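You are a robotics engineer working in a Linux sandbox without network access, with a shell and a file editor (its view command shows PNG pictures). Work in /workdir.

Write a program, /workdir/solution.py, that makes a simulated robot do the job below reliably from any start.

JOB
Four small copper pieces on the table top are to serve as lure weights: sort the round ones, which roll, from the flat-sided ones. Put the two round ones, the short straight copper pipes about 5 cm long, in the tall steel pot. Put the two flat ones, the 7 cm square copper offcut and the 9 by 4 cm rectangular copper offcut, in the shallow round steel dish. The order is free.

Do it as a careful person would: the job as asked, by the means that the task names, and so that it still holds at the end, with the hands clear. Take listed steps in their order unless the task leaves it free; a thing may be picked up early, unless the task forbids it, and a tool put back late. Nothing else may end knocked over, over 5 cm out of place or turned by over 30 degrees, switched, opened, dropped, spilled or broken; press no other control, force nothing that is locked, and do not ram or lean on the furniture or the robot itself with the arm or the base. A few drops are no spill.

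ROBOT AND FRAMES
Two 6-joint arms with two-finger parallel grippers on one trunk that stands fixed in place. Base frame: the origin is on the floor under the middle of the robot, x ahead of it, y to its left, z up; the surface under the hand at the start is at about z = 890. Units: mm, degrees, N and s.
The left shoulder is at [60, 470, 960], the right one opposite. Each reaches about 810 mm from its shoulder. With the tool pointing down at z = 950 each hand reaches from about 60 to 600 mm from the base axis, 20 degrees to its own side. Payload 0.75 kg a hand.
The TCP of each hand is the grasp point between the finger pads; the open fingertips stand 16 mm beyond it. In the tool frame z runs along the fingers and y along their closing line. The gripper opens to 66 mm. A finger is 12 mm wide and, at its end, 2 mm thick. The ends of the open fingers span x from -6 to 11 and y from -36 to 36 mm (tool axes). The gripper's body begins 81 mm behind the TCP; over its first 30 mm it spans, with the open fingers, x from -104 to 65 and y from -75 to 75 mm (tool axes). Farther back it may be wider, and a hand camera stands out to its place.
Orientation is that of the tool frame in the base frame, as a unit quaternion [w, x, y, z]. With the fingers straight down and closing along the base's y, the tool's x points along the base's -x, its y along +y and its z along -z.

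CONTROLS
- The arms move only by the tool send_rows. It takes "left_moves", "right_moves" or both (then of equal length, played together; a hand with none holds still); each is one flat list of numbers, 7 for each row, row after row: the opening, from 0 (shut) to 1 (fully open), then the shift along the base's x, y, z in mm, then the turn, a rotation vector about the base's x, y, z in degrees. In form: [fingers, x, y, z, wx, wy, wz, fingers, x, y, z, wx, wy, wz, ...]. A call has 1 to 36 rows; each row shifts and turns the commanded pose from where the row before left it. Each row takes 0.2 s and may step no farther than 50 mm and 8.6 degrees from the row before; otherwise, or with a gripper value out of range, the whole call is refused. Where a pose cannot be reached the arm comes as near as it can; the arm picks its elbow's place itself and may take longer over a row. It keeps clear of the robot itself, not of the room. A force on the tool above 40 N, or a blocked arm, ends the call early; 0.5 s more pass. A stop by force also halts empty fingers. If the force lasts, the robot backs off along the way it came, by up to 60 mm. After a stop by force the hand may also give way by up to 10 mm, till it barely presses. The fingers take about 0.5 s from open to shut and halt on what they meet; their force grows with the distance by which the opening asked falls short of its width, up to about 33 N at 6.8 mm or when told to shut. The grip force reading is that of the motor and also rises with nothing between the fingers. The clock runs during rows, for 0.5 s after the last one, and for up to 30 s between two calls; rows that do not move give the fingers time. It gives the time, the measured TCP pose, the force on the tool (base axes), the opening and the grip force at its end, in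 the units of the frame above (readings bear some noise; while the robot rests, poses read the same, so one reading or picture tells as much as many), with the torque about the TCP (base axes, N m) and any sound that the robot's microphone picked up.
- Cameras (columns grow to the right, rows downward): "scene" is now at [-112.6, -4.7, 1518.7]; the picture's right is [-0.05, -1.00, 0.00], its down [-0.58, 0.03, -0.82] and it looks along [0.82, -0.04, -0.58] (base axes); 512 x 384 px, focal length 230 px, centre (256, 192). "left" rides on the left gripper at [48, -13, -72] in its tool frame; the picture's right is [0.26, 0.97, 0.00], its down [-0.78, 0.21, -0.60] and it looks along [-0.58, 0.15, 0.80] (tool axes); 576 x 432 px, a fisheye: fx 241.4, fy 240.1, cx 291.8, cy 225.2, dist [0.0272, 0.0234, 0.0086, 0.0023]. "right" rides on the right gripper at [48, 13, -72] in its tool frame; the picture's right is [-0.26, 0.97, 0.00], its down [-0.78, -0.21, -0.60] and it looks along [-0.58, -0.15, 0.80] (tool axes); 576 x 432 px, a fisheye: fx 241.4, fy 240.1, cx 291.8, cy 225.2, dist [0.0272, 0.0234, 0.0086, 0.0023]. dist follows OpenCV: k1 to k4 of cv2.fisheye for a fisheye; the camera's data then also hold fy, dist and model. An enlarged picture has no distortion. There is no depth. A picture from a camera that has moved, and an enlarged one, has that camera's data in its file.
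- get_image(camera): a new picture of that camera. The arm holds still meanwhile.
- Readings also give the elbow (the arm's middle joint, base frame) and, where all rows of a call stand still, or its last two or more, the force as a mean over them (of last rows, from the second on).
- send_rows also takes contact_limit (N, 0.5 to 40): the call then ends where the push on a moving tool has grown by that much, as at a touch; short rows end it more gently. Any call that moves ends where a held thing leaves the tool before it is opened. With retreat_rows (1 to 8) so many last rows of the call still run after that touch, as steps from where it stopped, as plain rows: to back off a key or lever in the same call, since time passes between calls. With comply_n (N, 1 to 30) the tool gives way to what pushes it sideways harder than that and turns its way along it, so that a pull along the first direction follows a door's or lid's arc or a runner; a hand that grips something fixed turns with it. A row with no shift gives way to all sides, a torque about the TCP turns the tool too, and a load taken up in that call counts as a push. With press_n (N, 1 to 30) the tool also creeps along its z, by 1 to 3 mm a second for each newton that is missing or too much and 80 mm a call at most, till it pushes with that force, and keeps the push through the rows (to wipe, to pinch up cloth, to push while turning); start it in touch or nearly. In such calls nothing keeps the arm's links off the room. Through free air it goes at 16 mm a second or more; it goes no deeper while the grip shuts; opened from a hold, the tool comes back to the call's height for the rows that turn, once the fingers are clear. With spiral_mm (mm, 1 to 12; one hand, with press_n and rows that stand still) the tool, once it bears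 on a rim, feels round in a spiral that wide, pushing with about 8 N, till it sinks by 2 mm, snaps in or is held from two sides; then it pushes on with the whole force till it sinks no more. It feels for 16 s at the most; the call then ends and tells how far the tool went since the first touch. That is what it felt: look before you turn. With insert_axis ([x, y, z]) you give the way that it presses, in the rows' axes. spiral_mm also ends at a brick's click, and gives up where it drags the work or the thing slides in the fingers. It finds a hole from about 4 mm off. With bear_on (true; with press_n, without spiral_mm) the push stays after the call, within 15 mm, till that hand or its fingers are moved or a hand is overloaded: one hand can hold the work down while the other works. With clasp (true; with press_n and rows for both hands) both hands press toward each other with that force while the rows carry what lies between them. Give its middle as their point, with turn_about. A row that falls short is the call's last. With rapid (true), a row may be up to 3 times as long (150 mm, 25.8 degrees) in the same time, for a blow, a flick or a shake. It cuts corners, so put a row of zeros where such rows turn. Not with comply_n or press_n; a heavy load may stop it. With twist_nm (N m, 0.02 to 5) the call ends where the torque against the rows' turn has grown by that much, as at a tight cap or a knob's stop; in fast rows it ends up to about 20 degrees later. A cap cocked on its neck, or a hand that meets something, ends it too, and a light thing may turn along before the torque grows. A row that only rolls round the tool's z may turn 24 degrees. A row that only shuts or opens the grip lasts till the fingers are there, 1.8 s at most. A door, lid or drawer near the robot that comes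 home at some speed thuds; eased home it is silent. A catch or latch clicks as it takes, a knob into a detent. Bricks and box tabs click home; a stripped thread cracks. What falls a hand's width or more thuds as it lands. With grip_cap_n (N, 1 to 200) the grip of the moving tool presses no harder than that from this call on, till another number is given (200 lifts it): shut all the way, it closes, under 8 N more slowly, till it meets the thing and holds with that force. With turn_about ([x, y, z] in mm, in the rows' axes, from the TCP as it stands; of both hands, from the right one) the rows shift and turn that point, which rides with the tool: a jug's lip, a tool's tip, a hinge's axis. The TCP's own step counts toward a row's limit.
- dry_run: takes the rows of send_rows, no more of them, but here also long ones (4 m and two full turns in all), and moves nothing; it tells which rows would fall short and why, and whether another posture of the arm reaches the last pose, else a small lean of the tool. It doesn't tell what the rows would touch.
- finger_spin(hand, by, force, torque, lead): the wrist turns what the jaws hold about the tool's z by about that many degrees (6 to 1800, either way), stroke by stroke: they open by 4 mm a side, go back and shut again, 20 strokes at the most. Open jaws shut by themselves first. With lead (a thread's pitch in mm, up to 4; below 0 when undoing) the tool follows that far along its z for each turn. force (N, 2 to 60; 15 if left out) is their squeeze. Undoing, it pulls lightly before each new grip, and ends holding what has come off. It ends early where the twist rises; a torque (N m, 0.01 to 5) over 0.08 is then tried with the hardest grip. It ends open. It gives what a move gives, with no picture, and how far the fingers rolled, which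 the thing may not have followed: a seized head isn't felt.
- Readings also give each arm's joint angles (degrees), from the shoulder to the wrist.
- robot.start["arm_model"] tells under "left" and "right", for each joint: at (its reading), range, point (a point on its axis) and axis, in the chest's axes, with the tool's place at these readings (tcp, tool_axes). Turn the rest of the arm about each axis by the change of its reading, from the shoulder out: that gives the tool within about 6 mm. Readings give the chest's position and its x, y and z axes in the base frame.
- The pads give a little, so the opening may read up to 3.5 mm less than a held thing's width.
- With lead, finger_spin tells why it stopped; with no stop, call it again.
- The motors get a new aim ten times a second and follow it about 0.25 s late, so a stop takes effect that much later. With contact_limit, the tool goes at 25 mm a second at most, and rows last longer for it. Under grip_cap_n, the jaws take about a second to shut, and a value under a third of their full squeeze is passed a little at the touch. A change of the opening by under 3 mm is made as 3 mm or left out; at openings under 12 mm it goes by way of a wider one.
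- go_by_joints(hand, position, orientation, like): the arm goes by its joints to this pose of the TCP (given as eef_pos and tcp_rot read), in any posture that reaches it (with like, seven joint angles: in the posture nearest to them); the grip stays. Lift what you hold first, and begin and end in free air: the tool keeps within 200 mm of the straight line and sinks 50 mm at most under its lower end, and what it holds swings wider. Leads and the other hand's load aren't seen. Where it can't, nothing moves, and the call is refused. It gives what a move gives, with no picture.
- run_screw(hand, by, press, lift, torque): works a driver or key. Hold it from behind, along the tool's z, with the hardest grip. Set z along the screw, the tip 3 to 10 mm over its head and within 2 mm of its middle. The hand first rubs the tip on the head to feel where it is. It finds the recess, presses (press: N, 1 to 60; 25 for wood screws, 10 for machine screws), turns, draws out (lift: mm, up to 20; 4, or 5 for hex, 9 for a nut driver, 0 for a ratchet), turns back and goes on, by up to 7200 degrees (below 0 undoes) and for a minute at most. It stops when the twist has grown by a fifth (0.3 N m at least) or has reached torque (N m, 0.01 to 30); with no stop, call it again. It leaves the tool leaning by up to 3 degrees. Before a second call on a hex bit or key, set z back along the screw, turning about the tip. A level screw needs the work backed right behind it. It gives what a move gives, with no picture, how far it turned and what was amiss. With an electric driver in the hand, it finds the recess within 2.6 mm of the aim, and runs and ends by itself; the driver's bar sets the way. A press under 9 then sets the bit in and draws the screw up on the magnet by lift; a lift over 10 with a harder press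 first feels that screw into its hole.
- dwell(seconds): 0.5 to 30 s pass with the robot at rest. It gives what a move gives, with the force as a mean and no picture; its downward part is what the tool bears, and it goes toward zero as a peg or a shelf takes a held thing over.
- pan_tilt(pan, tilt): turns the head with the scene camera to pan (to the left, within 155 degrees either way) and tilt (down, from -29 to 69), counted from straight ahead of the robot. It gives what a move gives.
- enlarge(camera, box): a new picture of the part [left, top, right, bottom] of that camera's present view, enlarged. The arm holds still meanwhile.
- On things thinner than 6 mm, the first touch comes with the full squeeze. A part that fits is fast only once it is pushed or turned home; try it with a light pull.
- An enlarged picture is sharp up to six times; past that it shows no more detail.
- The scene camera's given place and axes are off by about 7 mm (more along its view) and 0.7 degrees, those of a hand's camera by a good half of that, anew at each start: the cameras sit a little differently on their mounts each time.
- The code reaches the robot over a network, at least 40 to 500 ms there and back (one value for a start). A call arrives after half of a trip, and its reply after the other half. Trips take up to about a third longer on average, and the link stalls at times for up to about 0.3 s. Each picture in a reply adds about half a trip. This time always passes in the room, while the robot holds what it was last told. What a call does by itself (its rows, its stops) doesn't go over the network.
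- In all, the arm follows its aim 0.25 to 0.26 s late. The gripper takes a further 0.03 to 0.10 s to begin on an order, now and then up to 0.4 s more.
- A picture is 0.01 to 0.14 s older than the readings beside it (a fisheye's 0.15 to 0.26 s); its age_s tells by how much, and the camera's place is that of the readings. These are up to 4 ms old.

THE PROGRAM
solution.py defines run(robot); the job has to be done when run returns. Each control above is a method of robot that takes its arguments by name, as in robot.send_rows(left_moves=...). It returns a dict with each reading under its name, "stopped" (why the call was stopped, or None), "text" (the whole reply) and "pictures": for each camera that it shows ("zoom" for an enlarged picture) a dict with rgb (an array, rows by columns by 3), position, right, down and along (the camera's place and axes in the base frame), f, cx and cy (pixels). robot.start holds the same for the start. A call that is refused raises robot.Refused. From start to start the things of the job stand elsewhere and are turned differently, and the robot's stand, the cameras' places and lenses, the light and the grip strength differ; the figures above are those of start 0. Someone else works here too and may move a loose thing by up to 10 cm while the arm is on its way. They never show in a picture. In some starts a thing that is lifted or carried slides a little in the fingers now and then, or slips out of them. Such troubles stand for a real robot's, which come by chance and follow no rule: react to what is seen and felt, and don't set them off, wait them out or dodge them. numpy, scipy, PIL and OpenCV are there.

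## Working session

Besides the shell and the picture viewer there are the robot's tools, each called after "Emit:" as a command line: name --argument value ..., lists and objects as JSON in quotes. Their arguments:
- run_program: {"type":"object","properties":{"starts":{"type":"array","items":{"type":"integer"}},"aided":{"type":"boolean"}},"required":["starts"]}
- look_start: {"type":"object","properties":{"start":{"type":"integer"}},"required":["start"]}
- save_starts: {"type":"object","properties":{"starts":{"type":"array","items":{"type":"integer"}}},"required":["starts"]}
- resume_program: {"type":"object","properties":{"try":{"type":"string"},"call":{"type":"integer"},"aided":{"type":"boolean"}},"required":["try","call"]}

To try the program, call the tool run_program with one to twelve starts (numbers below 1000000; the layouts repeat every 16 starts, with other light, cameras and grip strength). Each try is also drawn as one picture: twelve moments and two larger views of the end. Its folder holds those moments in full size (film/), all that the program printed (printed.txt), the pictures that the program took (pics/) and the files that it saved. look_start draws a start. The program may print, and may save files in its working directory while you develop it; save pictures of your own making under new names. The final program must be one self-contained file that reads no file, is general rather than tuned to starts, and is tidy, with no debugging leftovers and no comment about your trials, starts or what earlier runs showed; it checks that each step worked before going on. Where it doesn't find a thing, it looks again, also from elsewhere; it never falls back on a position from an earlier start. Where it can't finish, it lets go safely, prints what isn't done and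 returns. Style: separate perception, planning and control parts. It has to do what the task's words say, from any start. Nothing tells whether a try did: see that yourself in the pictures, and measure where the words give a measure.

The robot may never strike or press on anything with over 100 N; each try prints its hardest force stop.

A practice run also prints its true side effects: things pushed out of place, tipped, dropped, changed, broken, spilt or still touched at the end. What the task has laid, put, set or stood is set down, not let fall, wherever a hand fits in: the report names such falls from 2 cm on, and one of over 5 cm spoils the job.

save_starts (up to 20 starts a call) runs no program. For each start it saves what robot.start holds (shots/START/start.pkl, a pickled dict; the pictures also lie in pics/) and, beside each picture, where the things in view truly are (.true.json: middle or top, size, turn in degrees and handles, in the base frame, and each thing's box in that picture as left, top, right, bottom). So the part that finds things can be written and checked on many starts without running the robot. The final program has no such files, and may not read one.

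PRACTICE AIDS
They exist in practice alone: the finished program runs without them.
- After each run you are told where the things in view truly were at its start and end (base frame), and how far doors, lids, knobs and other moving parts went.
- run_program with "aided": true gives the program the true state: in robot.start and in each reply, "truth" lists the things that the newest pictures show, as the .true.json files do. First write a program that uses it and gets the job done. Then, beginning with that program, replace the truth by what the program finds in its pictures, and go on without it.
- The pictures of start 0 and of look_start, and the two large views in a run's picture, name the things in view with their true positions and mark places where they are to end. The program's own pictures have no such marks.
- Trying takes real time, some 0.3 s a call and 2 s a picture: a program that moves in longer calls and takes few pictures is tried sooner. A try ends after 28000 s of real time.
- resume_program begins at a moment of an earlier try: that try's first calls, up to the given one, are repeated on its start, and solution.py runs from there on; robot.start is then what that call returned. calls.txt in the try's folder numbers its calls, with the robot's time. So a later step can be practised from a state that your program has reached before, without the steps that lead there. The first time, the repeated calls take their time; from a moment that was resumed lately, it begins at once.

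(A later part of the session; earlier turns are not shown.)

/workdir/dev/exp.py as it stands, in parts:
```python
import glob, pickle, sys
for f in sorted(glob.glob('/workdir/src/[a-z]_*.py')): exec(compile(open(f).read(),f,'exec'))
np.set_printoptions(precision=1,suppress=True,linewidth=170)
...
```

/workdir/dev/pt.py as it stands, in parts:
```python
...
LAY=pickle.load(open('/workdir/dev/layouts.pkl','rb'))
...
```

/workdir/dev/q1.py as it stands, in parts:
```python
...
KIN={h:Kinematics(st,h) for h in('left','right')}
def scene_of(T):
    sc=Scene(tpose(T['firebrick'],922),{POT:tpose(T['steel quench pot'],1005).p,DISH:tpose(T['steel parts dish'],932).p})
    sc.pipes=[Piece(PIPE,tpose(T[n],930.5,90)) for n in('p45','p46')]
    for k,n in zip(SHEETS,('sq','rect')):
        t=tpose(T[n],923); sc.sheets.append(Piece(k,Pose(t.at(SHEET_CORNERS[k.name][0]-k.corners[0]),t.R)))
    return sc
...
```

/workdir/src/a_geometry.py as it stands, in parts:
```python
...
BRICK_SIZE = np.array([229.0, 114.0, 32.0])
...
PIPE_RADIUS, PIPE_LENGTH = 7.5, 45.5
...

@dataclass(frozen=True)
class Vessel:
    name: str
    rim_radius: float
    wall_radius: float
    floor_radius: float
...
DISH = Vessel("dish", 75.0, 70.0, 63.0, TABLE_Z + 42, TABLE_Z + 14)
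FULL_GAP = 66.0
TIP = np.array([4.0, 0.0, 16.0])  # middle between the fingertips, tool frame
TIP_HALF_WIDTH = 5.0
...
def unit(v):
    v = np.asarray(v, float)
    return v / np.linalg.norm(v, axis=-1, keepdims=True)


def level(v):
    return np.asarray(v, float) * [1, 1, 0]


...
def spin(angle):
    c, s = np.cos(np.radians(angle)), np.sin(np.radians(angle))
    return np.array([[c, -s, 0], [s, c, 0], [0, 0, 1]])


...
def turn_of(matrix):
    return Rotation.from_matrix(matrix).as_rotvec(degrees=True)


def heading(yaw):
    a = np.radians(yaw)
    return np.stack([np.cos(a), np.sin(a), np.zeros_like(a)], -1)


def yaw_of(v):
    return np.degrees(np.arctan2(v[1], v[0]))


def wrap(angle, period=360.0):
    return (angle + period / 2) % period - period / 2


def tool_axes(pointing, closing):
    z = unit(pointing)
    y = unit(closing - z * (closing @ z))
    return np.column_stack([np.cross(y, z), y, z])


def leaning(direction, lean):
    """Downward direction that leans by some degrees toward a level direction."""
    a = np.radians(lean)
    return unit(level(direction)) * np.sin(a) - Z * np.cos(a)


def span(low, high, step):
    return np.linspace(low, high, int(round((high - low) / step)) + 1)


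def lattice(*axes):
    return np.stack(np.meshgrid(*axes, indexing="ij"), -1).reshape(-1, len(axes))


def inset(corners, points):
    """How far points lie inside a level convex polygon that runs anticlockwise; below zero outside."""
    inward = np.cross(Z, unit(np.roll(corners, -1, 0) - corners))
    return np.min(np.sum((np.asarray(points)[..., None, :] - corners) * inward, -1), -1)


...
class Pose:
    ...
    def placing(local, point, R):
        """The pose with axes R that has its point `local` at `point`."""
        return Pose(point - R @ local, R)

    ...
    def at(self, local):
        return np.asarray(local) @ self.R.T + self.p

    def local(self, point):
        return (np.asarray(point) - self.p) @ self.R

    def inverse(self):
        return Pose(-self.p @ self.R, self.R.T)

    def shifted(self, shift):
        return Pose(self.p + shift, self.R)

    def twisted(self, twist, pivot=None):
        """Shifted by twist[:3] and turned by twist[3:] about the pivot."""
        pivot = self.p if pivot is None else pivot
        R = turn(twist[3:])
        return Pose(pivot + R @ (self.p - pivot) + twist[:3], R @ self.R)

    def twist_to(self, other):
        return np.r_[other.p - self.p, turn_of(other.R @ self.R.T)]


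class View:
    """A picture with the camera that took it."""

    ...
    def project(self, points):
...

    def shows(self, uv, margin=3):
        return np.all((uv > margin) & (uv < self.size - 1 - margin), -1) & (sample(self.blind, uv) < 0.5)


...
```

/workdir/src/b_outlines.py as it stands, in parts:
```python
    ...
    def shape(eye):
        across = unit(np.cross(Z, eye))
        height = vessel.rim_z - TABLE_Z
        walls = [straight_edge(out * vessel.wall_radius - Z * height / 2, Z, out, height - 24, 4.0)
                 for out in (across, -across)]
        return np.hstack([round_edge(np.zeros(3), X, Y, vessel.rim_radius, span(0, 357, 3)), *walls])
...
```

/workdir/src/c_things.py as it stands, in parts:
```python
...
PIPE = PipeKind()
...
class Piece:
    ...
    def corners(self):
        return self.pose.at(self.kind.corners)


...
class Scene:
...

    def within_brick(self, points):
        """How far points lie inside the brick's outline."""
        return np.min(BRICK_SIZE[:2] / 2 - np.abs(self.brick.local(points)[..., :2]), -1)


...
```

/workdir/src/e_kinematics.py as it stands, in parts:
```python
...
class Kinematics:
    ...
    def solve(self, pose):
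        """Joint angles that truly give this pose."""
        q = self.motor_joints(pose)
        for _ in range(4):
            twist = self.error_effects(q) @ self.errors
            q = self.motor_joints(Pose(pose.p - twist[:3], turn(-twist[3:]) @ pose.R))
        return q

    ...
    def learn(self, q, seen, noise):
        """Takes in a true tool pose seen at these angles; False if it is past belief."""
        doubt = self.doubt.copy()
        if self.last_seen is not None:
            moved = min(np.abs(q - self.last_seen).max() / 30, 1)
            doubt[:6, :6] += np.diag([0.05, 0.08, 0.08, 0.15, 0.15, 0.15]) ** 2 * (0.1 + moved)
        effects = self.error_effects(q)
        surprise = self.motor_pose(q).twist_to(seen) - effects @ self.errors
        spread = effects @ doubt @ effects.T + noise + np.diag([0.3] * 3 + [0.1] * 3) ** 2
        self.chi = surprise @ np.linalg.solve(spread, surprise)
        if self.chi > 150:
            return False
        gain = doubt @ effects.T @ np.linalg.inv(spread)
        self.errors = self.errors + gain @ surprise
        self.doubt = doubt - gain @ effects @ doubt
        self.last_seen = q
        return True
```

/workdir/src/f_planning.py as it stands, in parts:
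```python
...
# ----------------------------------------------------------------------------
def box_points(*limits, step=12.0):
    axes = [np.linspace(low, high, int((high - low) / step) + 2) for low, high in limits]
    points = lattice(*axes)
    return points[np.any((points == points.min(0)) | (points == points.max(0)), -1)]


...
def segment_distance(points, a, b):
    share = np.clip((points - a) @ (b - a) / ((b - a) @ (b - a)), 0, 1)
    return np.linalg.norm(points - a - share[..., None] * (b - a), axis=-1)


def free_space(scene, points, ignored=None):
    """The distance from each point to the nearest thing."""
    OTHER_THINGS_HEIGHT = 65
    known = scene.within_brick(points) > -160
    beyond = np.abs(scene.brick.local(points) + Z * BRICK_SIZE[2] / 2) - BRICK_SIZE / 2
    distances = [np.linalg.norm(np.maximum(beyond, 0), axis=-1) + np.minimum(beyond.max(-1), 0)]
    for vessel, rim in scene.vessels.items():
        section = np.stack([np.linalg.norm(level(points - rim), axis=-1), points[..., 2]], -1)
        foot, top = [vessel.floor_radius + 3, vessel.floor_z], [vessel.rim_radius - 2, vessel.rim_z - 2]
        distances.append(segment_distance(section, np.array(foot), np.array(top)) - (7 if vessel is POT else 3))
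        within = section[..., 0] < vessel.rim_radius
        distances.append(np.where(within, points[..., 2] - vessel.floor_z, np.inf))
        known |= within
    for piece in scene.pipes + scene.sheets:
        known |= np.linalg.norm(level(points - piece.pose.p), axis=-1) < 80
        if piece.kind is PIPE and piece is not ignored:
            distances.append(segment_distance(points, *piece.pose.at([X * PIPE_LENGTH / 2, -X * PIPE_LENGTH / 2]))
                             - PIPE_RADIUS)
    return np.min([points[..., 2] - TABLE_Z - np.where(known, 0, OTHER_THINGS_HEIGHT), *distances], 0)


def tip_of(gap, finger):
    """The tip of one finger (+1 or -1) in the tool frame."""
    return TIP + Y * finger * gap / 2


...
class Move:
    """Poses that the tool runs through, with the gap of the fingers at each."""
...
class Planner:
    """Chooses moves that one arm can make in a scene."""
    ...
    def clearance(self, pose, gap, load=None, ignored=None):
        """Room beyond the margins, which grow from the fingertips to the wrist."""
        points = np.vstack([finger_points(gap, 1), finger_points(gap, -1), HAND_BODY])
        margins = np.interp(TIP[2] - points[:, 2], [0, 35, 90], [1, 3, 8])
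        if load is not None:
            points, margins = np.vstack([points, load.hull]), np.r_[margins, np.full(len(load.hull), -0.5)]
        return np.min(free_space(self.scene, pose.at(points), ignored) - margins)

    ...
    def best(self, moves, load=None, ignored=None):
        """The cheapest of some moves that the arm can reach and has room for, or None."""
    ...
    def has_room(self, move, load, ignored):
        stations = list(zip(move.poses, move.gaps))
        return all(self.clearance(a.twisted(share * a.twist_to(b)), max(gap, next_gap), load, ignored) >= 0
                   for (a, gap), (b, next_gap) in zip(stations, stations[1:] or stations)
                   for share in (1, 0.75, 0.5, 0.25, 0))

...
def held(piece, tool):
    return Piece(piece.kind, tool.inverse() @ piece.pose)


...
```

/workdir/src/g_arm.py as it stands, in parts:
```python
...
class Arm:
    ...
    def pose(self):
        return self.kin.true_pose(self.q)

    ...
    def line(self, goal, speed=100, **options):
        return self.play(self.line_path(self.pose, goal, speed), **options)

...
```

View /workdir/start0/pics/000_scene.png

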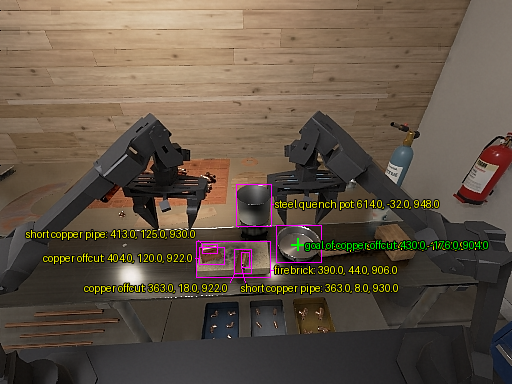

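```bash
cd /workdir && python3 - <<'E'
import re
def sub(f,a,b,n=1):
    s=open(f).read(); assert s.count(a)>=1,(f,a); open(f,'w').write(s.replace(a,b) if n==0 else s.replace(a,b,n))
# geometry
sub('src/a_geometry.py','''float)}



@dataclass''','''float)}


@dataclass''')
sub('src/a_geometry.py','''@dataclass
class Pose:''','''def chord(corners, point, way):
    """How far a level convex polygon reaches from a point in it, in a given direction."""
    outward = np.cross(unit(np.roll(corners, -1, 0) - corners), Z)
    facing = outward @ way > 1e-6
    return np.min(np.sum((corners - point) * outward, -1)[facing] / (outward @ way)[facing])


@dataclass
class Pose:''')
sub('src/a_geometry.py','''    def twist_to(self, other):
        return np.r_[other.p - self.p, turn_of(other.R @ self.R.T)]
''','''    def twist_to(self, other):
        return np.r_[other.p - self.p, turn_of(other.R @ self.R.T)]

    def toward(self, other, share):
        return self.twisted(share * self.twist_to(other))
''')
sub('src/a_geometry.py','''    def shows(self, uv''','''    def hide(self, points):
        """Marks the part of the picture that a convex body with these points covers."""
        points = points[unit(self.pose.local(points))[:, 2] > 0.2]
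        if len(points) > 2:
            cv2.fillConvexPoly(self.blind, cv2.convexHull(np.round(self.project(points)).astype(np.int32)), 1.0)

    def shows(self, uv''')
sub('src/e_kinematics.py','''        self.chi = surprise @ np.linalg.solve(spread, surprise)
        if self.chi > 150:
''','''        if surprise @ np.linalg.solve(spread, surprise) > 150:
''')
# planning
sub('src/f_planning.py','''    OTHER_THINGS_HEIGHT = 65
''','')
sub('src/f_planning.py','''def box_points(''','''OTHER_THINGS_HEIGHT = 65.0  # kept free over parts of the table that are not looked at


def box_points(''')
sub('src/f_planning.py','''        if piece.kind is PIPE and piece is not ignored:
            distances.append(segment_distance(points, *piece.pose.at([X * PIPE_LENGTH / 2, -X * PIPE_LENGTH / 2]))
                             - PIPE_RADIUS)
''','''        if piece is ignored:
            continue
        if piece.kind is PIPE:
            ends = piece.pose.at([X * PIPE_LENGTH / 2, -X * PIPE_LENGTH / 2])
            distances.append(segment_distance(points, *ends) - PIPE_RADIUS)
        else:
            distances.append(np.hypot(np.minimum(inset(piece.corners, points), 0), points[..., 2] - piece.pose.p[2]))
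''')
sub('src/f_planning.py','a.twisted(share * a.twist_to(b))','a.toward(b, share)')
sub('src/c_things.py','''@dataclass
class Piece:''','''@dataclass(eq=False)
class Piece:''')
sub('src/c_things.py','''    def within_brick(self, points):''','''    def covered(self, points):
        """Which points of the brick's top lie under or close by a piece."""
        covered = np.zeros(points.shape[:-1], bool)
        for sheet in self.sheets:
            covered |= inset(sheet.corners, points) > -3
        for pipe in self.pipes:
            covered |= np.linalg.norm(points - pipe.pose.p, axis=-1) < 25
        return covered

    def within_brick(self, points):''')
E
cat > src/fa_sheets.py <<'E'
# ----------------------------------------------------------------------------
# Planning: the sheets
# ----------------------------------------------------------------------------
# A sheet is too thin to pinch off the brick. It is slid part way over the brick's front edge, turned
# first if it lies the wrong way, and taken by its faces with one finger under it.
FULL_BITE, LEAST_BITE = 22.0, 15.0  # how far the lower finger gets under a sheet
LEAST_INSET = 10.0  # how far a sheet's centre of weight stays inside the brick's edge
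TURNING_GAP, LAYING_GAP = 54.0, 30.0
SCOOP_LINES = lattice(span(-45, 45, 7.5), span(-12, 12, 6))  # azimuth from the brick's inward way, offset


def lower_finger(R):
    return -np.sign(R[2, 1])


def slanted_axes(way, slope, flip):
    """Tool axes that point some degrees below a level way, with one finger above the other."""
    return tool_axes(leaning(way, 90 - slope), flip * Z)


def scoop_line(scene, sheet, azimuth, offset):
    """The way of a finger that goes under a sheet's overhang, where its tip ends, and its bite."""
    way = spin(azimuth) @ scene.brick.R[:, 1]
    side = np.cross(Z, way)
    point = sheet.pose.p + side * offset
    rim = min(chord(sheet.corners, point + side * aside, -way) for aside in (-4, 4))
    cosine, sine, _ = heading(abs(azimuth))
    face = (scene.brick.local(point)[1] + BRICK_SIZE[1] / 2 + 3.5 + TIP_HALF_WIDTH * sine) / cosine
    back = max(face, rim - FULL_BITE)
    return way, point - way * back, rim - back


def sheet_scoops(scene, sheet):
    """Moves that come down before a sheet, go under it, raise its near end and shut on it."""
    for azimuth, offset in SCOOP_LINES:
        way, tip, bite = scoop_line(scene, sheet, azimuth, offset)
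        if bite < LEAST_BITE:
            continue
        over_finger = max(chord(sheet.corners, tip + np.cross(Z, way) * aside, -way) for aside in (-9, 0, 9))
        ahead = (sheet.corners - tip) @ way
        for slope, flip in lattice((24, 28, 32), (1, -1)):
            R = slanted_axes(way, slope, flip)
            lower = tip_of(FULL_GAP, lower_finger(R))
            under = Pose.placing(lower, tip - Z * (over_finger * np.tan(np.radians(slope - 6)) + 4.5), R)
            before = under.shifted(way * (ahead.min() - 10))
            raised = Pose.placing(lower, tip + Z, R)
            shut = Pose.placing(TIP, tip + way * (ahead.max() + 4) - R[:, 2] * ahead.max() + Z * 2, R)
            yield Move([before.shifted(Z * 55), before, under, raised, shut], [FULL_GAP] * 4 + [0.0],
                       2 * (FULL_BITE - bite) + abs(offset) / 3 + abs(azimuth) / 15 + (slope - 24) / 4)


def plan_scoop(planner, sheet):
    return planner.best(sheet_scoops(planner.scene, sheet), ignored=sheet)


def scooped(sheet, scoop):
    """A sheet as it sits in the tool frame after a scoop."""
    under = scoop.poses[2]
    way = unit(level(under.R[:, 2]))
    tip = under.at(tip_of(FULL_GAP, lower_finger(under.R)))
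    flat = tool_axes(way, under.R[:, 1])
    return held(sheet, Pose.placing(TIP + Z * 3, level(tip) + Z * sheet.pose.p[2], flat))


def way_is_free(scene, sheet, goal):
    """Whether a sheet can slide to a pose without coming nearer than a few millimetres to another piece."""
    def room(pose):
        moved = Piece(sheet.kind, pose)
        gaps = [-inset(moved.corners, other.hull).max() for other in scene.sheets if other is not sheet]
        gaps += [-inset(other.corners, moved.hull).max() for other in scene.sheets if other is not sheet]
        gaps += [-inset(moved.corners, pipe.hull).max() for pipe in scene.pipes]
        return min(gaps, default=np.inf)

    least = min(6, room(sheet.pose) - 0.5)
    return all(room(sheet.pose.toward(goal, share)) >= least for share in span(0.125, 1, 0.125))


def pressings(sheet, goal, point, closing, gap, leans):
    """Moves that set the fingertips on a point of a sheet and take it along to its goal."""
    carry = goal @ sheet.pose.inverse()
    for lean, flip in lattice(leans, (1, -1)):
        R = tool_axes(leaning(np.cross(closing, Z), lean), flip * closing)
        foot = TIP - X * TIP_HALF_WIDTH * np.clip(10 * R[2, 0], -1, 1)
        start = Pose.placing(foot, point + Z * 2, R)
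        yield Move([start.shifted(Z * 50), start, carry @ start], [gap] * 3, abs(lean) / 6)


def edge_places(scene, sheet):
    """Costs and poses that a sheet could be slid to at the brick's front edge, the best first."""
    now = scene.brick.local(sheet.pose.p)
    places = []
    for along, depth in lattice(span(-90, 90, 10), span(LEAST_INSET, LEAST_INSET + 12, 4)):
        place = np.array([along, depth - BRICK_SIZE[1] / 2, now[2]])
        places.append((np.linalg.norm(place - now) / 8 - depth / 8, Pose(scene.brick.at(place), sheet.pose.R)))
    return sorted(places, key=lambda place: place[0])


def best_bite(planner, sheet):
    """The greatest bite along the ways that an arm can point its hand in."""
    outward = planner.outward(sheet.pose.p)
    lines = (scoop_line(planner.scene, sheet, *line) for line in SCOOP_LINES if abs(line[1]) < 7)
    return max((bite for way, _, bite in lines if way @ outward > np.cos(np.radians(75))), default=0)


def plan_edge_place(taker, sheet, bite):
    """The nearest pose at the edge that a sheet can slide to and the arm of `taker` can take it from."""
    scene = taker.scene
    for _, goal in edge_places(scene, sheet):
        moved = Piece(sheet.kind, goal)
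        if best_bite(taker, moved) >= bite and way_is_free(scene, sheet, goal):
            scoop = taker.best((move for move in sheet_scoops(scene, moved) if move.cost < 9 + 2 * (FULL_BITE - bite)),
                               ignored=sheet)
            if scoop and scoop.cost < 18 + 2 * (FULL_BITE - bite):
                return goal
    return None


def plan_slide(planner, sheet, goal):
    point = sheet.pose.p + planner.scene.brick.R[:, 1] * 4
    closing = np.cross(Z, planner.outward(point))
    return planner.best(pressings(sheet, goal, point, closing, 0.0, (0, 15, 30)), ignored=sheet)


def plan_turning_place(taker, sheet):
    """A pose on the brick to turn a sheet to, so that its long way points over the front edge."""
    scene = taker.scene
    now = scene.brick.local(sheet.pose.p)
    angle = wrap(yaw_of(scene.brick.R[:, 1]) + 15 * np.sign(taker.outward(sheet.pose.p)[1])
                 - yaw_of(sheet.pose.R[:, 0]), 180)
    places = [np.array([along, depth, now[2]]) for along, depth in lattice(span(-84, 84, 12), span(-18, 18, 6))]
    for place in sorted(places, key=lambda place: np.linalg.norm(place - now)):
        for share in (1, 0.7):
            goal = Pose(scene.brick.at(place), spin(share * angle) @ sheet.pose.R)
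            tips = [sheet.pose.toward(goal, done).at([X * TURNING_GAP / 2, -X * TURNING_GAP / 2])
                    for done in span(0, 1, 0.125)]
            least = min(8, scene.within_brick(tips[0]).min())
            if scene.within_brick(np.array(tips)).min() >= least and way_is_free(scene, sheet, goal):
                return goal
    return None


def plan_turn(planner, sheet, goal):
    moves = pressings(sheet, goal, sheet.pose.p, sheet.pose.R[:, 0], TURNING_GAP, span(-30, 30, 15))
    return planner.best(moves, ignored=sheet)


def sheet_layings(load, middle, ways, flip):
    """Moves that stand a held sheet on its far end, let it down on the lower finger and draw that away."""
    low, high = load.corners.min(0), load.corners.max(0)
    length = high[2] - TIP[2] + FULL_BITE - 3
    for way in ways:
        foot = middle + way * ((high[2] - low[2]) / 2 + 6)
        stand = Pose.placing([(low[0] + high[0]) / 2, 0, high[2]], foot + Z, slanted_axes(way, 40, flip))
        lower = tip_of(LAYING_GAP, lower_finger(stand.R))
        first = stand.at(TIP)
        last = first + way * ((foot - first) @ way - length + 2) + Z * (middle[2] + 8 - first[2])
        down = [Pose.placing(lower, tip, slanted_axes(way, slope, flip))
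                for tip, slope in ((first, 44), (last, 75), (last - way * 10, 78))]
        yield Move([stand.shifted(Z * 50), stand, *down, down[-1].shifted(Z * 50)], [0.0] * 2 + [LAYING_GAP] * 4, 0)


def plan_laying(planner, load, middle):
    """A move that lays a held sheet flat around a point."""
    ways = [spin(azimuth) @ planner.outward(middle) for azimuth in span(-30, 30, 10)]
    return planner.best([replace(move, cost=abs(azimuth) / 10) for flip in (1, -1)
                         for move, azimuth in zip(sheet_layings(load, middle, ways, flip), span(-30, 30, 10))])


def dish_floor(scene):
    return level(scene.vessels[DISH]) + Z * DISH.floor_z


E
sed -i "s#\[a-z\]_\*.py#[a-z]*_*.py#" dev/exp.py
cat > dev/q2.py <<'E'
from q1 import *
ang=lambda g:round(yaw_of(g.R[:,2]))
for s,T in LAY.items():
    if len(sys.argv)>1 and str(s) not in sys.argv[1:]: continue
    sc=scene_of(T); sc.pipes=[]; pl={h:Planner(k,sc) for h,k in KIN.items()}; R=pl['right']; t0=time.time(); print('==',s)
    for it in range(8):
        if not sc.sheets: break
        done=False
        for sh in sc.sheets:
            m=plan_scoop(R,sh)
            if m and m.cost<26:
                load=scooped(sh,m); l=plan_laying(R,load,dish_floor(sc))
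                print('  scoop',sh.kind.name[:4],'az',ang(m.poses[1]),'slope %.0f'%np.degrees(np.arcsin(-m.poses[1].R[2,2])),'c%.1f'%m.cost,'q',R.kin.solve(m.poses[2]).round(),'load',load.pose.p,'lay',l and (ang(l.poses[1]),round(l.cost,1)),'%.1f'%(time.time()-t0)); sc.sheets.remove(sh); done=True; break
        if done: continue
        for sh in sc.sheets:
            g=plan_edge_place(R,sh,20)
            if g:
                ms={h:plan_slide(p,sh,g) for h,p in pl.items()}
                print('  slide',sh.kind.name[:4],sc.brick.local(sh.pose.p)[:2],'->',sc.brick.local(g.p)[:2],{h:m and round(m.cost,1) for h,m in ms.items()},'%.1f'%(time.time()-t0)); sh.pose=g; done=True; break
        if done: continue
        for sh in sc.sheets:
            g=plan_turning_place(R,sh)
            if g:
                ms={h:plan_turn(p,sh,g) for h,p in pl.items()}
                print('  TURN',sh.kind.name[:4],sc.brick.local(sh.pose.p)[:2],'->',sc.brick.local(g.p)[:2],sh.pose.twist_to(g)[5].round(),{h:m and round(m.cost,1) for h,m in ms.items()},'%.1f'%(time.time()-t0)); sh.pose=g; done=True; break
        if not done: print('STUCK'); break
E
ls src; cd dev && timeout 550 python3 q2.py
```

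```text
a_geometry.py
b_outlines.py
c_things.py
d_handeye.py
e_kinematics.py
f_planning.py
fa_sheets.py
g_arm.py
== 0Traceback (most recent call last):
  File "<stdin>", line 5, in <module>
  File "<stdin>", line 3, in sub
AssertionError: ('src/a_geometry.py', 'float)}\n\n\n\n@dataclass')
Traceback (most recent call last):
  File "/workdir/dev/q2.py", line 10, in <module>
    m=plan_scoop(R,sh)
  File "/workdir/src/fa_sheets.py", line 53, in plan_scoop
    return planner.best(sheet_scoops(planner.scene, sheet), ignored=sheet)
           ~~~~~~~~~~~~^^^^^^^^^^^^^^^^^^^^^^^^^^^^^^^^^^^^^^^^^^^^^^^^^^^
  File "/workdir/src/f_planning.py", line 92, in best
    for move in sorted(moves, key=lambda move: move.cost):
                ~~~~~~^^^^^^^^^^^^^^^^^^^^^^^^^^^^^^^^^^^
  File "/workdir/src/fa_sheets.py", line 36, in sheet_scoops
    way, tip, bite = scoop_line(scene, sheet, azimuth, offset)
                     ~~~~~~~~~~^^^^^^^^^^^^^^^^^^^^^^^^^^^^^^^
  File "/workdir/src/fa_sheets.py", line 26, in scoop_line
    rim = min(chord(sheet.corners, point + side * aside, -way) for aside in (-4, 4))
  File "/workdir/src/fa_sheets.py", line 26, in <genexpr>
    rim = min(chord(sheet.corners, point + side * aside, -way) for aside in (-4, 4))
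              ^^^^^
NameError: name 'chord' is not defined
```

```bash
cd /workdir && cat > dev/ed.py <<'E'
def sub(f,a,b):
    f='/workdir/src/'+f; s=open(f).read(); assert s.count(a)>=1,(f,a); open(f,'w').write(s.replace(a,b,1))
E
cd dev && python3 - <<'E'
from ed import sub
sub('a_geometry.py',''')}



@dataclass''',''')}


@dataclass''')
sub('a_geometry.py','''@dataclass
class Pose:''','''def chord(corners, point, way):
    """How far a level convex polygon reaches from a point in it, in a given direction."""
    outward = np.cross(unit(np.roll(corners, -1, 0) - corners), Z)
    facing = outward @ way > 1e-6
    return np.min(np.sum((corners - point) * outward, -1)[facing] / (outward @ way)[facing])


@dataclass
class Pose:''')
sub('a_geometry.py','''    def twist_to(self, other):
        return np.r_[other.p - self.p, turn_of(other.R @ self.R.T)]
''','''    def twist_to(self, other):
        return np.r_[other.p - self.p, turn_of(other.R @ self.R.T)]

    def toward(self, other, share):
        return self.twisted(share * self.twist_to(other))
''')
sub('a_geometry.py','''    def shows(self, uv''','''    def hide(self, points):
        """Marks the part of the picture that a convex body with these points covers."""
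        points = points[unit(self.pose.local(points))[:, 2] > 0.2]
        if len(points) > 2:
            cv2.fillConvexPoly(self.blind, cv2.convexHull(np.round(self.project(points)).astype(np.int32)), 1.0)

    def shows(self, uv''')
sub('e_kinematics.py','''        self.chi = surprise @ np.linalg.solve(spread, surprise)
        if self.chi > 150:
''','''        if surprise @ np.linalg.solve(spread, surprise) > 150:
''')
sub('f_planning.py','''    OTHER_THINGS_HEIGHT = 65
''','')
sub('f_planning.py','''def box_points(''','''OTHER_THINGS_HEIGHT = 65.0  # kept free over parts of the table that are not looked at


def box_points(''')
sub('f_planning.py','''        if piece.kind is PIPE and piece is not ignored:
            distances.append(segment_distance(points, *piece.pose.at([X * PIPE_LENGTH / 2, -X * PIPE_LENGTH / 2]))
                             - PIPE_RADIUS)
''','''        if piece is ignored:
            continue
        if piece.kind is PIPE:
            ends = piece.pose.at([X * PIPE_LENGTH / 2, -X * PIPE_LENGTH / 2])
            distances.append(segment_distance(points, *ends) - PIPE_RADIUS)
        else:
            distances.append(np.hypot(np.minimum(inset(piece.corners, points), 0), points[..., 2] - piece.pose.p[2]))
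''')
sub('f_planning.py','a.twisted(share * a.twist_to(b))','a.toward(b, share)')
sub('c_things.py','''@dataclass
class Piece:''','''@dataclass(eq=False)
class Piece:''')
sub('c_things.py','''    def within_brick(self, points):''','''    def covered(self, points):
        """Which points of the brick's top lie under or close by a piece."""
        covered = np.zeros(points.shape[:-1], bool)
        for sheet in self.sheets:
            covered |= inset(sheet.corners, points) > -3
        for pipe in self.pipes:
            covered |= np.linalg.norm(points - pipe.pose.p, axis=-1) < 25
        return covered

    def within_brick(self, points):''')
sub('f_planning.py','''        stations = list(zip(move.poses, move.gaps))
        return all(self.clearance(a.toward(b, share), max(gap, next_gap), load, ignored) >= 0
''','''        stations = list(zip(move.poses, move.gaps))
        return all(self.clearance(a.toward(b, share), gap + share * (next_gap - gap), load, ignored) >= 0
''')
E
timeout 550 python3 q2.py
```

```text
== 0
  slide rect [ 26.6 -23.8] -> [ 30. -39.] {'left': np.float64(2.5), 'right': np.float64(2.5)} 1.3
  scoop rect az -22 slope 28 c17.7 q [ 79.  54.  45. -60.  96.  14.] load [ 4.   0.  44.3] lay (8, np.float64(4.1)) 2.3
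  TURN squa [-79.   5.] -> [-84.   6.] -3.0 {'left': np.float64(0.5), 'right': None} 2.8
  TURN squa [-84.   6.] -> [-84.   6.] 0.0 {'left': np.float64(0.5), 'right': None} 3.2
  TURN squa [-84.   6.] -> [-84.   6.] 0.0 {'left': np.float64(0.5), 'right': None} 3.6
  TURN squa [-84.   6.] -> [-84.   6.] 0.0 {'left': np.float64(0.5), 'right': None} 4.0
  TURN squa [-84.   6.] -> [-84.   6.] 0.0 {'left': np.float64(0.5), 'right': None} 4.4
  TURN squa [-84.   6.] -> [-84.   6.] 0.0 {'left': np.float64(0.5), 'right': None} 4.8
== 1
  slide rect [ 90.  -26.1] -> [ 90. -39.] {'left': np.float64(2.5), 'right': np.float64(2.5)} 5.5
  scoop rect az -22 slope 24 c8.9 q [ 81.  47.  60. -63.  95.  22.] load [-8.   0.  39.4] lay None 5.9
  slide squa [-13.1 -33.3] -> [ 50. -47.] {'left': np.float64(0.1), 'right': np.float64(5.1)} 12.3
  scoop squa az 38 slope 24 c17.5 q [  76.   24.  103. -101.   35.   30.] load [16.   0.  30.6] lay (14, np.float64(4.2)) 13.2
== 2
  slide rect [ 92.4 -20.2] -> [ 90. -39.] {'left': np.float64(2.5), 'right': np.float64(2.5)} 0.9
  scoop rect az -15 slope 24 c10.3 q [ 84.  44.  67. -65.  89.  22.] load [ 4.   0.  42.6] lay None 1.5
  TURN squa [  7.7 -17.9] -> [ 12. -18.] -87.0 {'left': np.float64(1.1), 'right': None} 1.9
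  TURN squa [ 12. -18.] -> [ 12. -18.] 0.0 {'left': np.float64(0.3), 'right': np.float64(6.3)} 2.4
  TURN squa [ 12. -18.] -> [ 12. -18.] 0.0 {'left': np.float64(0.3), 'right': np.float64(6.3)} 2.8
  TURN squa [ 12. -18.] -> [ 12. -18.] 0.0 {'left': np.float64(0.3), 'right': np.float64(6.3)} 3.2
  TURN squa [ 12. -18.] -> [ 12. -18.] 0.0 {'left': np.float64(0.3), 'right': np.float64(6.3)} 3.7
  TURN squa [ 12. -18.] -> [ 12. -18.] 0.0 {'left': np.float64(0.3), 'right': np.float64(6.3)} 4.1
== 3
  slide squa [-76.1 -22.6] -> [-80. -43.] {'left': np.float64(0.0), 'right': np.float64(5.1)} 1.3
  scoop squa az 38 slope 32 c10.1 q [ 80.  27.  94. -77.  36.   9.] load [16.   0.  37.5] lay (17, np.float64(3.2)) 2.0
  slide rect [68.5 -2.1] -> [ 70. -39.] {'left': np.float64(5.1), 'right': np.float64(0.1)} 2.6
  scoop rect az 23 slope 24 c9.2 q [  81.    8.  128.  -95.   51. -138.] load [ 4.   0.  44.3] lay (7, np.float64(4.3)) 3.1
== 4
  TURN squa [-26.3 -16.5] -> [-24. -18.] -17.0 {'left': np.float64(0.4), 'right': None} 0.8
  TURN squa [-24. -18.] -> [-24. -18.] 0.0 {'left': np.float64(0.4), 'right': None} 1.6
  TURN squa [-24. -18.] -> [-24. -18.] 0.0 {'left': np.float64(0.4), 'right': None} 2.3
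  TURN squa [-24. -18.] -> [-24. -18.] 0.0 {'left': np.float64(0.4), 'right': None} 3.1
  TURN squa [-24. -18.] -> [-24. -18.] 0.0 {'left': np.float64(0.4), 'right': None} 3.9
  TURN squa [-24. -18.] -> [-24. -18.] 0.0 {'left': np.float64(0.4), 'right': None} 4.7
  TURN squa [-24. -18.] -> [-24. -18.] 0.0 {'left': np.float64(0.4), 'right': None} 5.5
  TURN squa [-24. -18.] -> [-24. -18.] 0.0 {'left': np.float64(0.4), 'right': None} 6.2
== 5
  slide squa [-41.3   2.2] -> [-40. -47.] {'left': np.float64(0.1), 'right': np.float64(5.2)} 0.6
  scoop squa az 38 slope 24 c10.7 q [ 83.  29.  95. -91.  41.  24.] load [16.   0.  30.6] lay (13, np.float64(4.4)) 1.1
  slide rect [57.9  2.9] -> [ 60. -39.] {'left': np.float64(2.6), 'right': np.float64(0.1)} 1.8
  scoop rect az 15 slope 24 c12.6 q [  86.   21.  109.  -82.   61. -147.] load [ 4.   0.  42.6] lay None 2.6
== 6
  TURN squa [-31.9 -25.5] -> [-36. -18.] -16.0 {'left': np.float64(0.3), 'right': np.float64(6.6)} 0.9
  TURN squa [-36. -18.] -> [-36. -18.] 0.0 {'left': np.float64(0.3), 'right': np.float64(6.3)} 1.7
  TURN squa [-36. -18.] -> [-36. -18.] 0.0 {'left': np.float64(0.3), 'right': np.float64(6.3)} 2.6
  TURN squa [-36. -18.] -> [-36. -18.] 0.0 {'left': np.float64(0.3), 'right': np.float64(6.3)} 3.4
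  TURN squa [-36. -18.] -> [-36. -18.] 0.0 {'left': np.float64(0.3), 'right': np.float64(6.3)} 4.3
  TURN squa [-36. -18.] -> [-36. -18.] 0.0 {'left': np.float64(0.3), 'right': np.float64(6.3)} 5.1
  TURN squa [-36. -18.] -> [-36. -18.] 0.0 {'left': np.float64(0.3), 'right': np.float64(6.3)} 5.9
  TURN squa [-36. -18.] -> [-36. -18.] 0.0 {'left': np.float64(0.3), 'right': np.float64(6.3)} 6.7
== 7
  slide squa [-57.6  12.5] -> [-60. -47.] {'left': np.float64(0.1), 'right': np.float64(5.2)} 0.4
  scoop squa az 38 slope 24 c8.4 q [ 86.  32.  89. -87.  43.  21.] load [16.   0.  30.6] lay (15, np.float64(4.5)) 0.8
  slide rect [ 96.1 -27.2] -> [ 90. -39.] {'left': np.float64(2.5), 'right': np.float64(0.0)} 1.0
  scoop rect az 0 slope 32 c7.1 q [ 87.  23. 100. -63.  71.  27.] load [ 4.   0.  40.5] lay (15, np.float64(4.3)) 1.4
== 8
  slide squa [-17.2 -33.7] -> [-20. -47.] {'left': np.float64(0.0), 'right': np.float64(2.5)} 0.5
  scoop squa az 38 slope 24 c10.1 q [ 86.  25. 101. -92.  43.  28.] load [16.   0.  30.6] lay (16, np.float64(4.5)) 1.0
  slide rect [80.3  0.7] -> [ 80. -47.] {'left': np.float64(2.6), 'right': np.float64(0.1)} 1.2
  scoop rect az 45 slope 24 c5.8 q [  81.    6.  132. -118.   37.   50.] load [ 4.   0.  43.6] lay (16, np.float64(4.3)) 1.4
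== 9
  slide rect [ 49.9 -25.5] -> [ 60. -39.] {'left': np.float64(5.1), 'right': np.float64(0.0)} 0.7
  scoop rect az 45 slope 24 c10.1 q [  73.    4.  135. -129.   33.   56.] load [16.   0.  42.5] lay None 1.2
  TURN squa [-42.6  -2.8] -> [-48.   0.] -37.0 {'left': np.float64(0.3), 'right': None} 1.6
  TURN squa [-48.   0.] -> [-48.   0.] 0.0 {'left': np.float64(0.3), 'right': np.float64(5.9)} 2.1
  TURN squa [-48.   0.] -> [-48.   0.] 0.0 {'left': np.float64(0.3), 'right': np.float64(5.9)} 2.5
  TURN squa [-48.   0.] -> [-48.   0.] 0.0 {'left': np.float64(0.3), 'right': np.float64(5.9)} 2.9
  TURN squa [-48.   0.] -> [-48.   0.] 0.0 {'left': np.float64(0.3), 'right': np.float64(5.9)} 3.4
  TURN squa [-48.   0.] -> [-48.   0.] 0.0 {'left': np.float64(0.3), 'right': np.float64(5.9)} 3.8
== 10
  slide rect [83.3  1.1] -> [ 90. -43.] {'left': np.float64(0.1), 'right': np.float64(5.1)} 1.7
  scoop rect az 38 slope 24 c8.7 q [ 75.  29.  95. -97.  34.  25.] load [16.   0.  35.9] lay (18, np.float64(4.1)) 2.6
  TURN squa [ 14.5 -31.2] -> [ 12. -18.] -6.0 {'left': np.float64(0.5), 'right': None} 3.1
  TURN squa [ 12. -18.] -> [ 12. -18.] 0.0 {'left': np.float64(0.5), 'right': None} 3.5
  TURN squa [ 12. -18.] -> [ 12. -18.] 0.0 {'left': np.float64(0.5), 'right': None} 3.9
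  TURN squa [ 12. -18.] -> [ 12. -18.] 0.0 {'left': np.float64(0.5), 'right': None} 4.3
  TURN squa [ 12. -18.] -> [ 12. -18.] 0.0 {'left': np.float64(0.5), 'right': None} 4.7
  TURN squa [ 12. -18.] -> [ 12. -18.] 0.0 {'left': np.float64(0.5), 'right': None} 5.2
== 11
  slide squa [ -9.4 -22.4] -> [-10. -43.] {'left': np.float64(0.0), 'right': None} 0.5
  scoop squa az 38 slope 28 c9.5 q [ 76.  39.  75. -74.  35.   1.] load [16.   0.  35.7] lay (15, np.float64(4.1)) 1.0
  slide rect [ 70.2 -31.2] -> [ 70. -39.] {'left': np.float64(0.0), 'right': np.float64(5.0)} 1.3
  scoop rect az 0 slope 32 c6.6 q [ 79.  42.  65. -61.  71.  10.] load [ 4.   0.  40.5] lay (15, np.float64(4.1)) 1.6
== 12
  slide rect [22.2 -4. ] -> [ 50. -39.] {'left': np.float64(0.1), 'right': np.float64(5.1)} 6.0
  scoop rect az -15 slope 32 c18.2 q [ 84.  52.  47. -57.  93.  12.] load [10.   0.  44.2] lay None 7.0
  TURN squa [-68. -15.] -> [-72. -18.] 87.0 {'left': np.float64(1.9), 'right': None} 7.4
  TURN squa [-72. -18.] -> [-72. -18.] 0.0 {'left': np.float64(0.4), 'right': None} 7.9
  TURN squa [-72. -18.] -> [-72. -18.] 0.0 {'left': np.float64(0.4), 'right': None} 8.3
  TURN squa [-72. -18.] -> [-72. -18.] 0.0 {'left': np.float64(0.4), 'right': None} 8.7
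  TURN squa [-72. -18.] -> [-72. -18.] 0.0 {'left': np.float64(0.4), 'right': None} 9.2
  TURN squa [-72. -18.] -> [-72. -18.] 0.0 {'left': np.float64(0.4), 'right': None} 9.6
== 13
  slide squa [  1.3 -15.9] -> [ -0. -47.] {'left': np.float64(2.6), 'right': np.float64(12.8)} 5.5
  scoop squa az 38 slope 24 c13.2 q [ 69.  32.  88. -95.  29.  20.] load [16.   0.  30.6] lay (8, np.float64(4.1)) 6.6
  slide rect [ 82.3 -11.3] -> [ 80. -39.] {'left': np.float64(5.1), 'right': np.float64(5.1)} 7.0
  scoop rect az 30 slope 24 c10.3 q [  66.   21.  108. -106.   34. -145.] load [-2.   0.  43.2] lay (8, np.float64(4.1)) 7.4
== 14
  slide squa [-14.2 -22.3] -> [-10. -43.] {'left': np.float64(0.0), 'right': np.float64(5.1)} 0.3
  scoop squa az 38 slope 24 c8.5 q [ 75.  29.  94. -96.  34.  24.] load [10.   0.  40.3] lay (11, np.float64(4.1)) 0.7
  slide rect [ 89.5 -24.8] -> [ 90. -39.] {'left': np.float64(2.5), 'right': np.float64(2.5)} 1.2
  scoop rect az 23 slope 24 c11.8 q [  75.   21.  109.  -93.   47. -148.] load [-8.   0.  39.4] lay (11, np.float64(4.1)) 1.7
== 15
  slide squa [-66.4   4.1] -> [-70. -43.] {'left': np.float64(0.1), 'right': np.float64(5.2)} 2.5
  scoop squa az 38 slope 24 c13.9 q [ 90.  33.  88. -84.  47.  20.] load [16.   0.  35.7] lay (19, np.float64(4.3)) 3.2
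  slide rect [70.1 -4.8] -> [ 70. -35.] {'left': np.float64(2.6), 'right': np.float64(0.1)} 3.5
  scoop rect az 0 slope 32 c7.9 q [ 92.  26.  94. -61.  76.  28.] load [ 4.   0.  44.5] lay (19, np.float64(4.3)) 3.9
```

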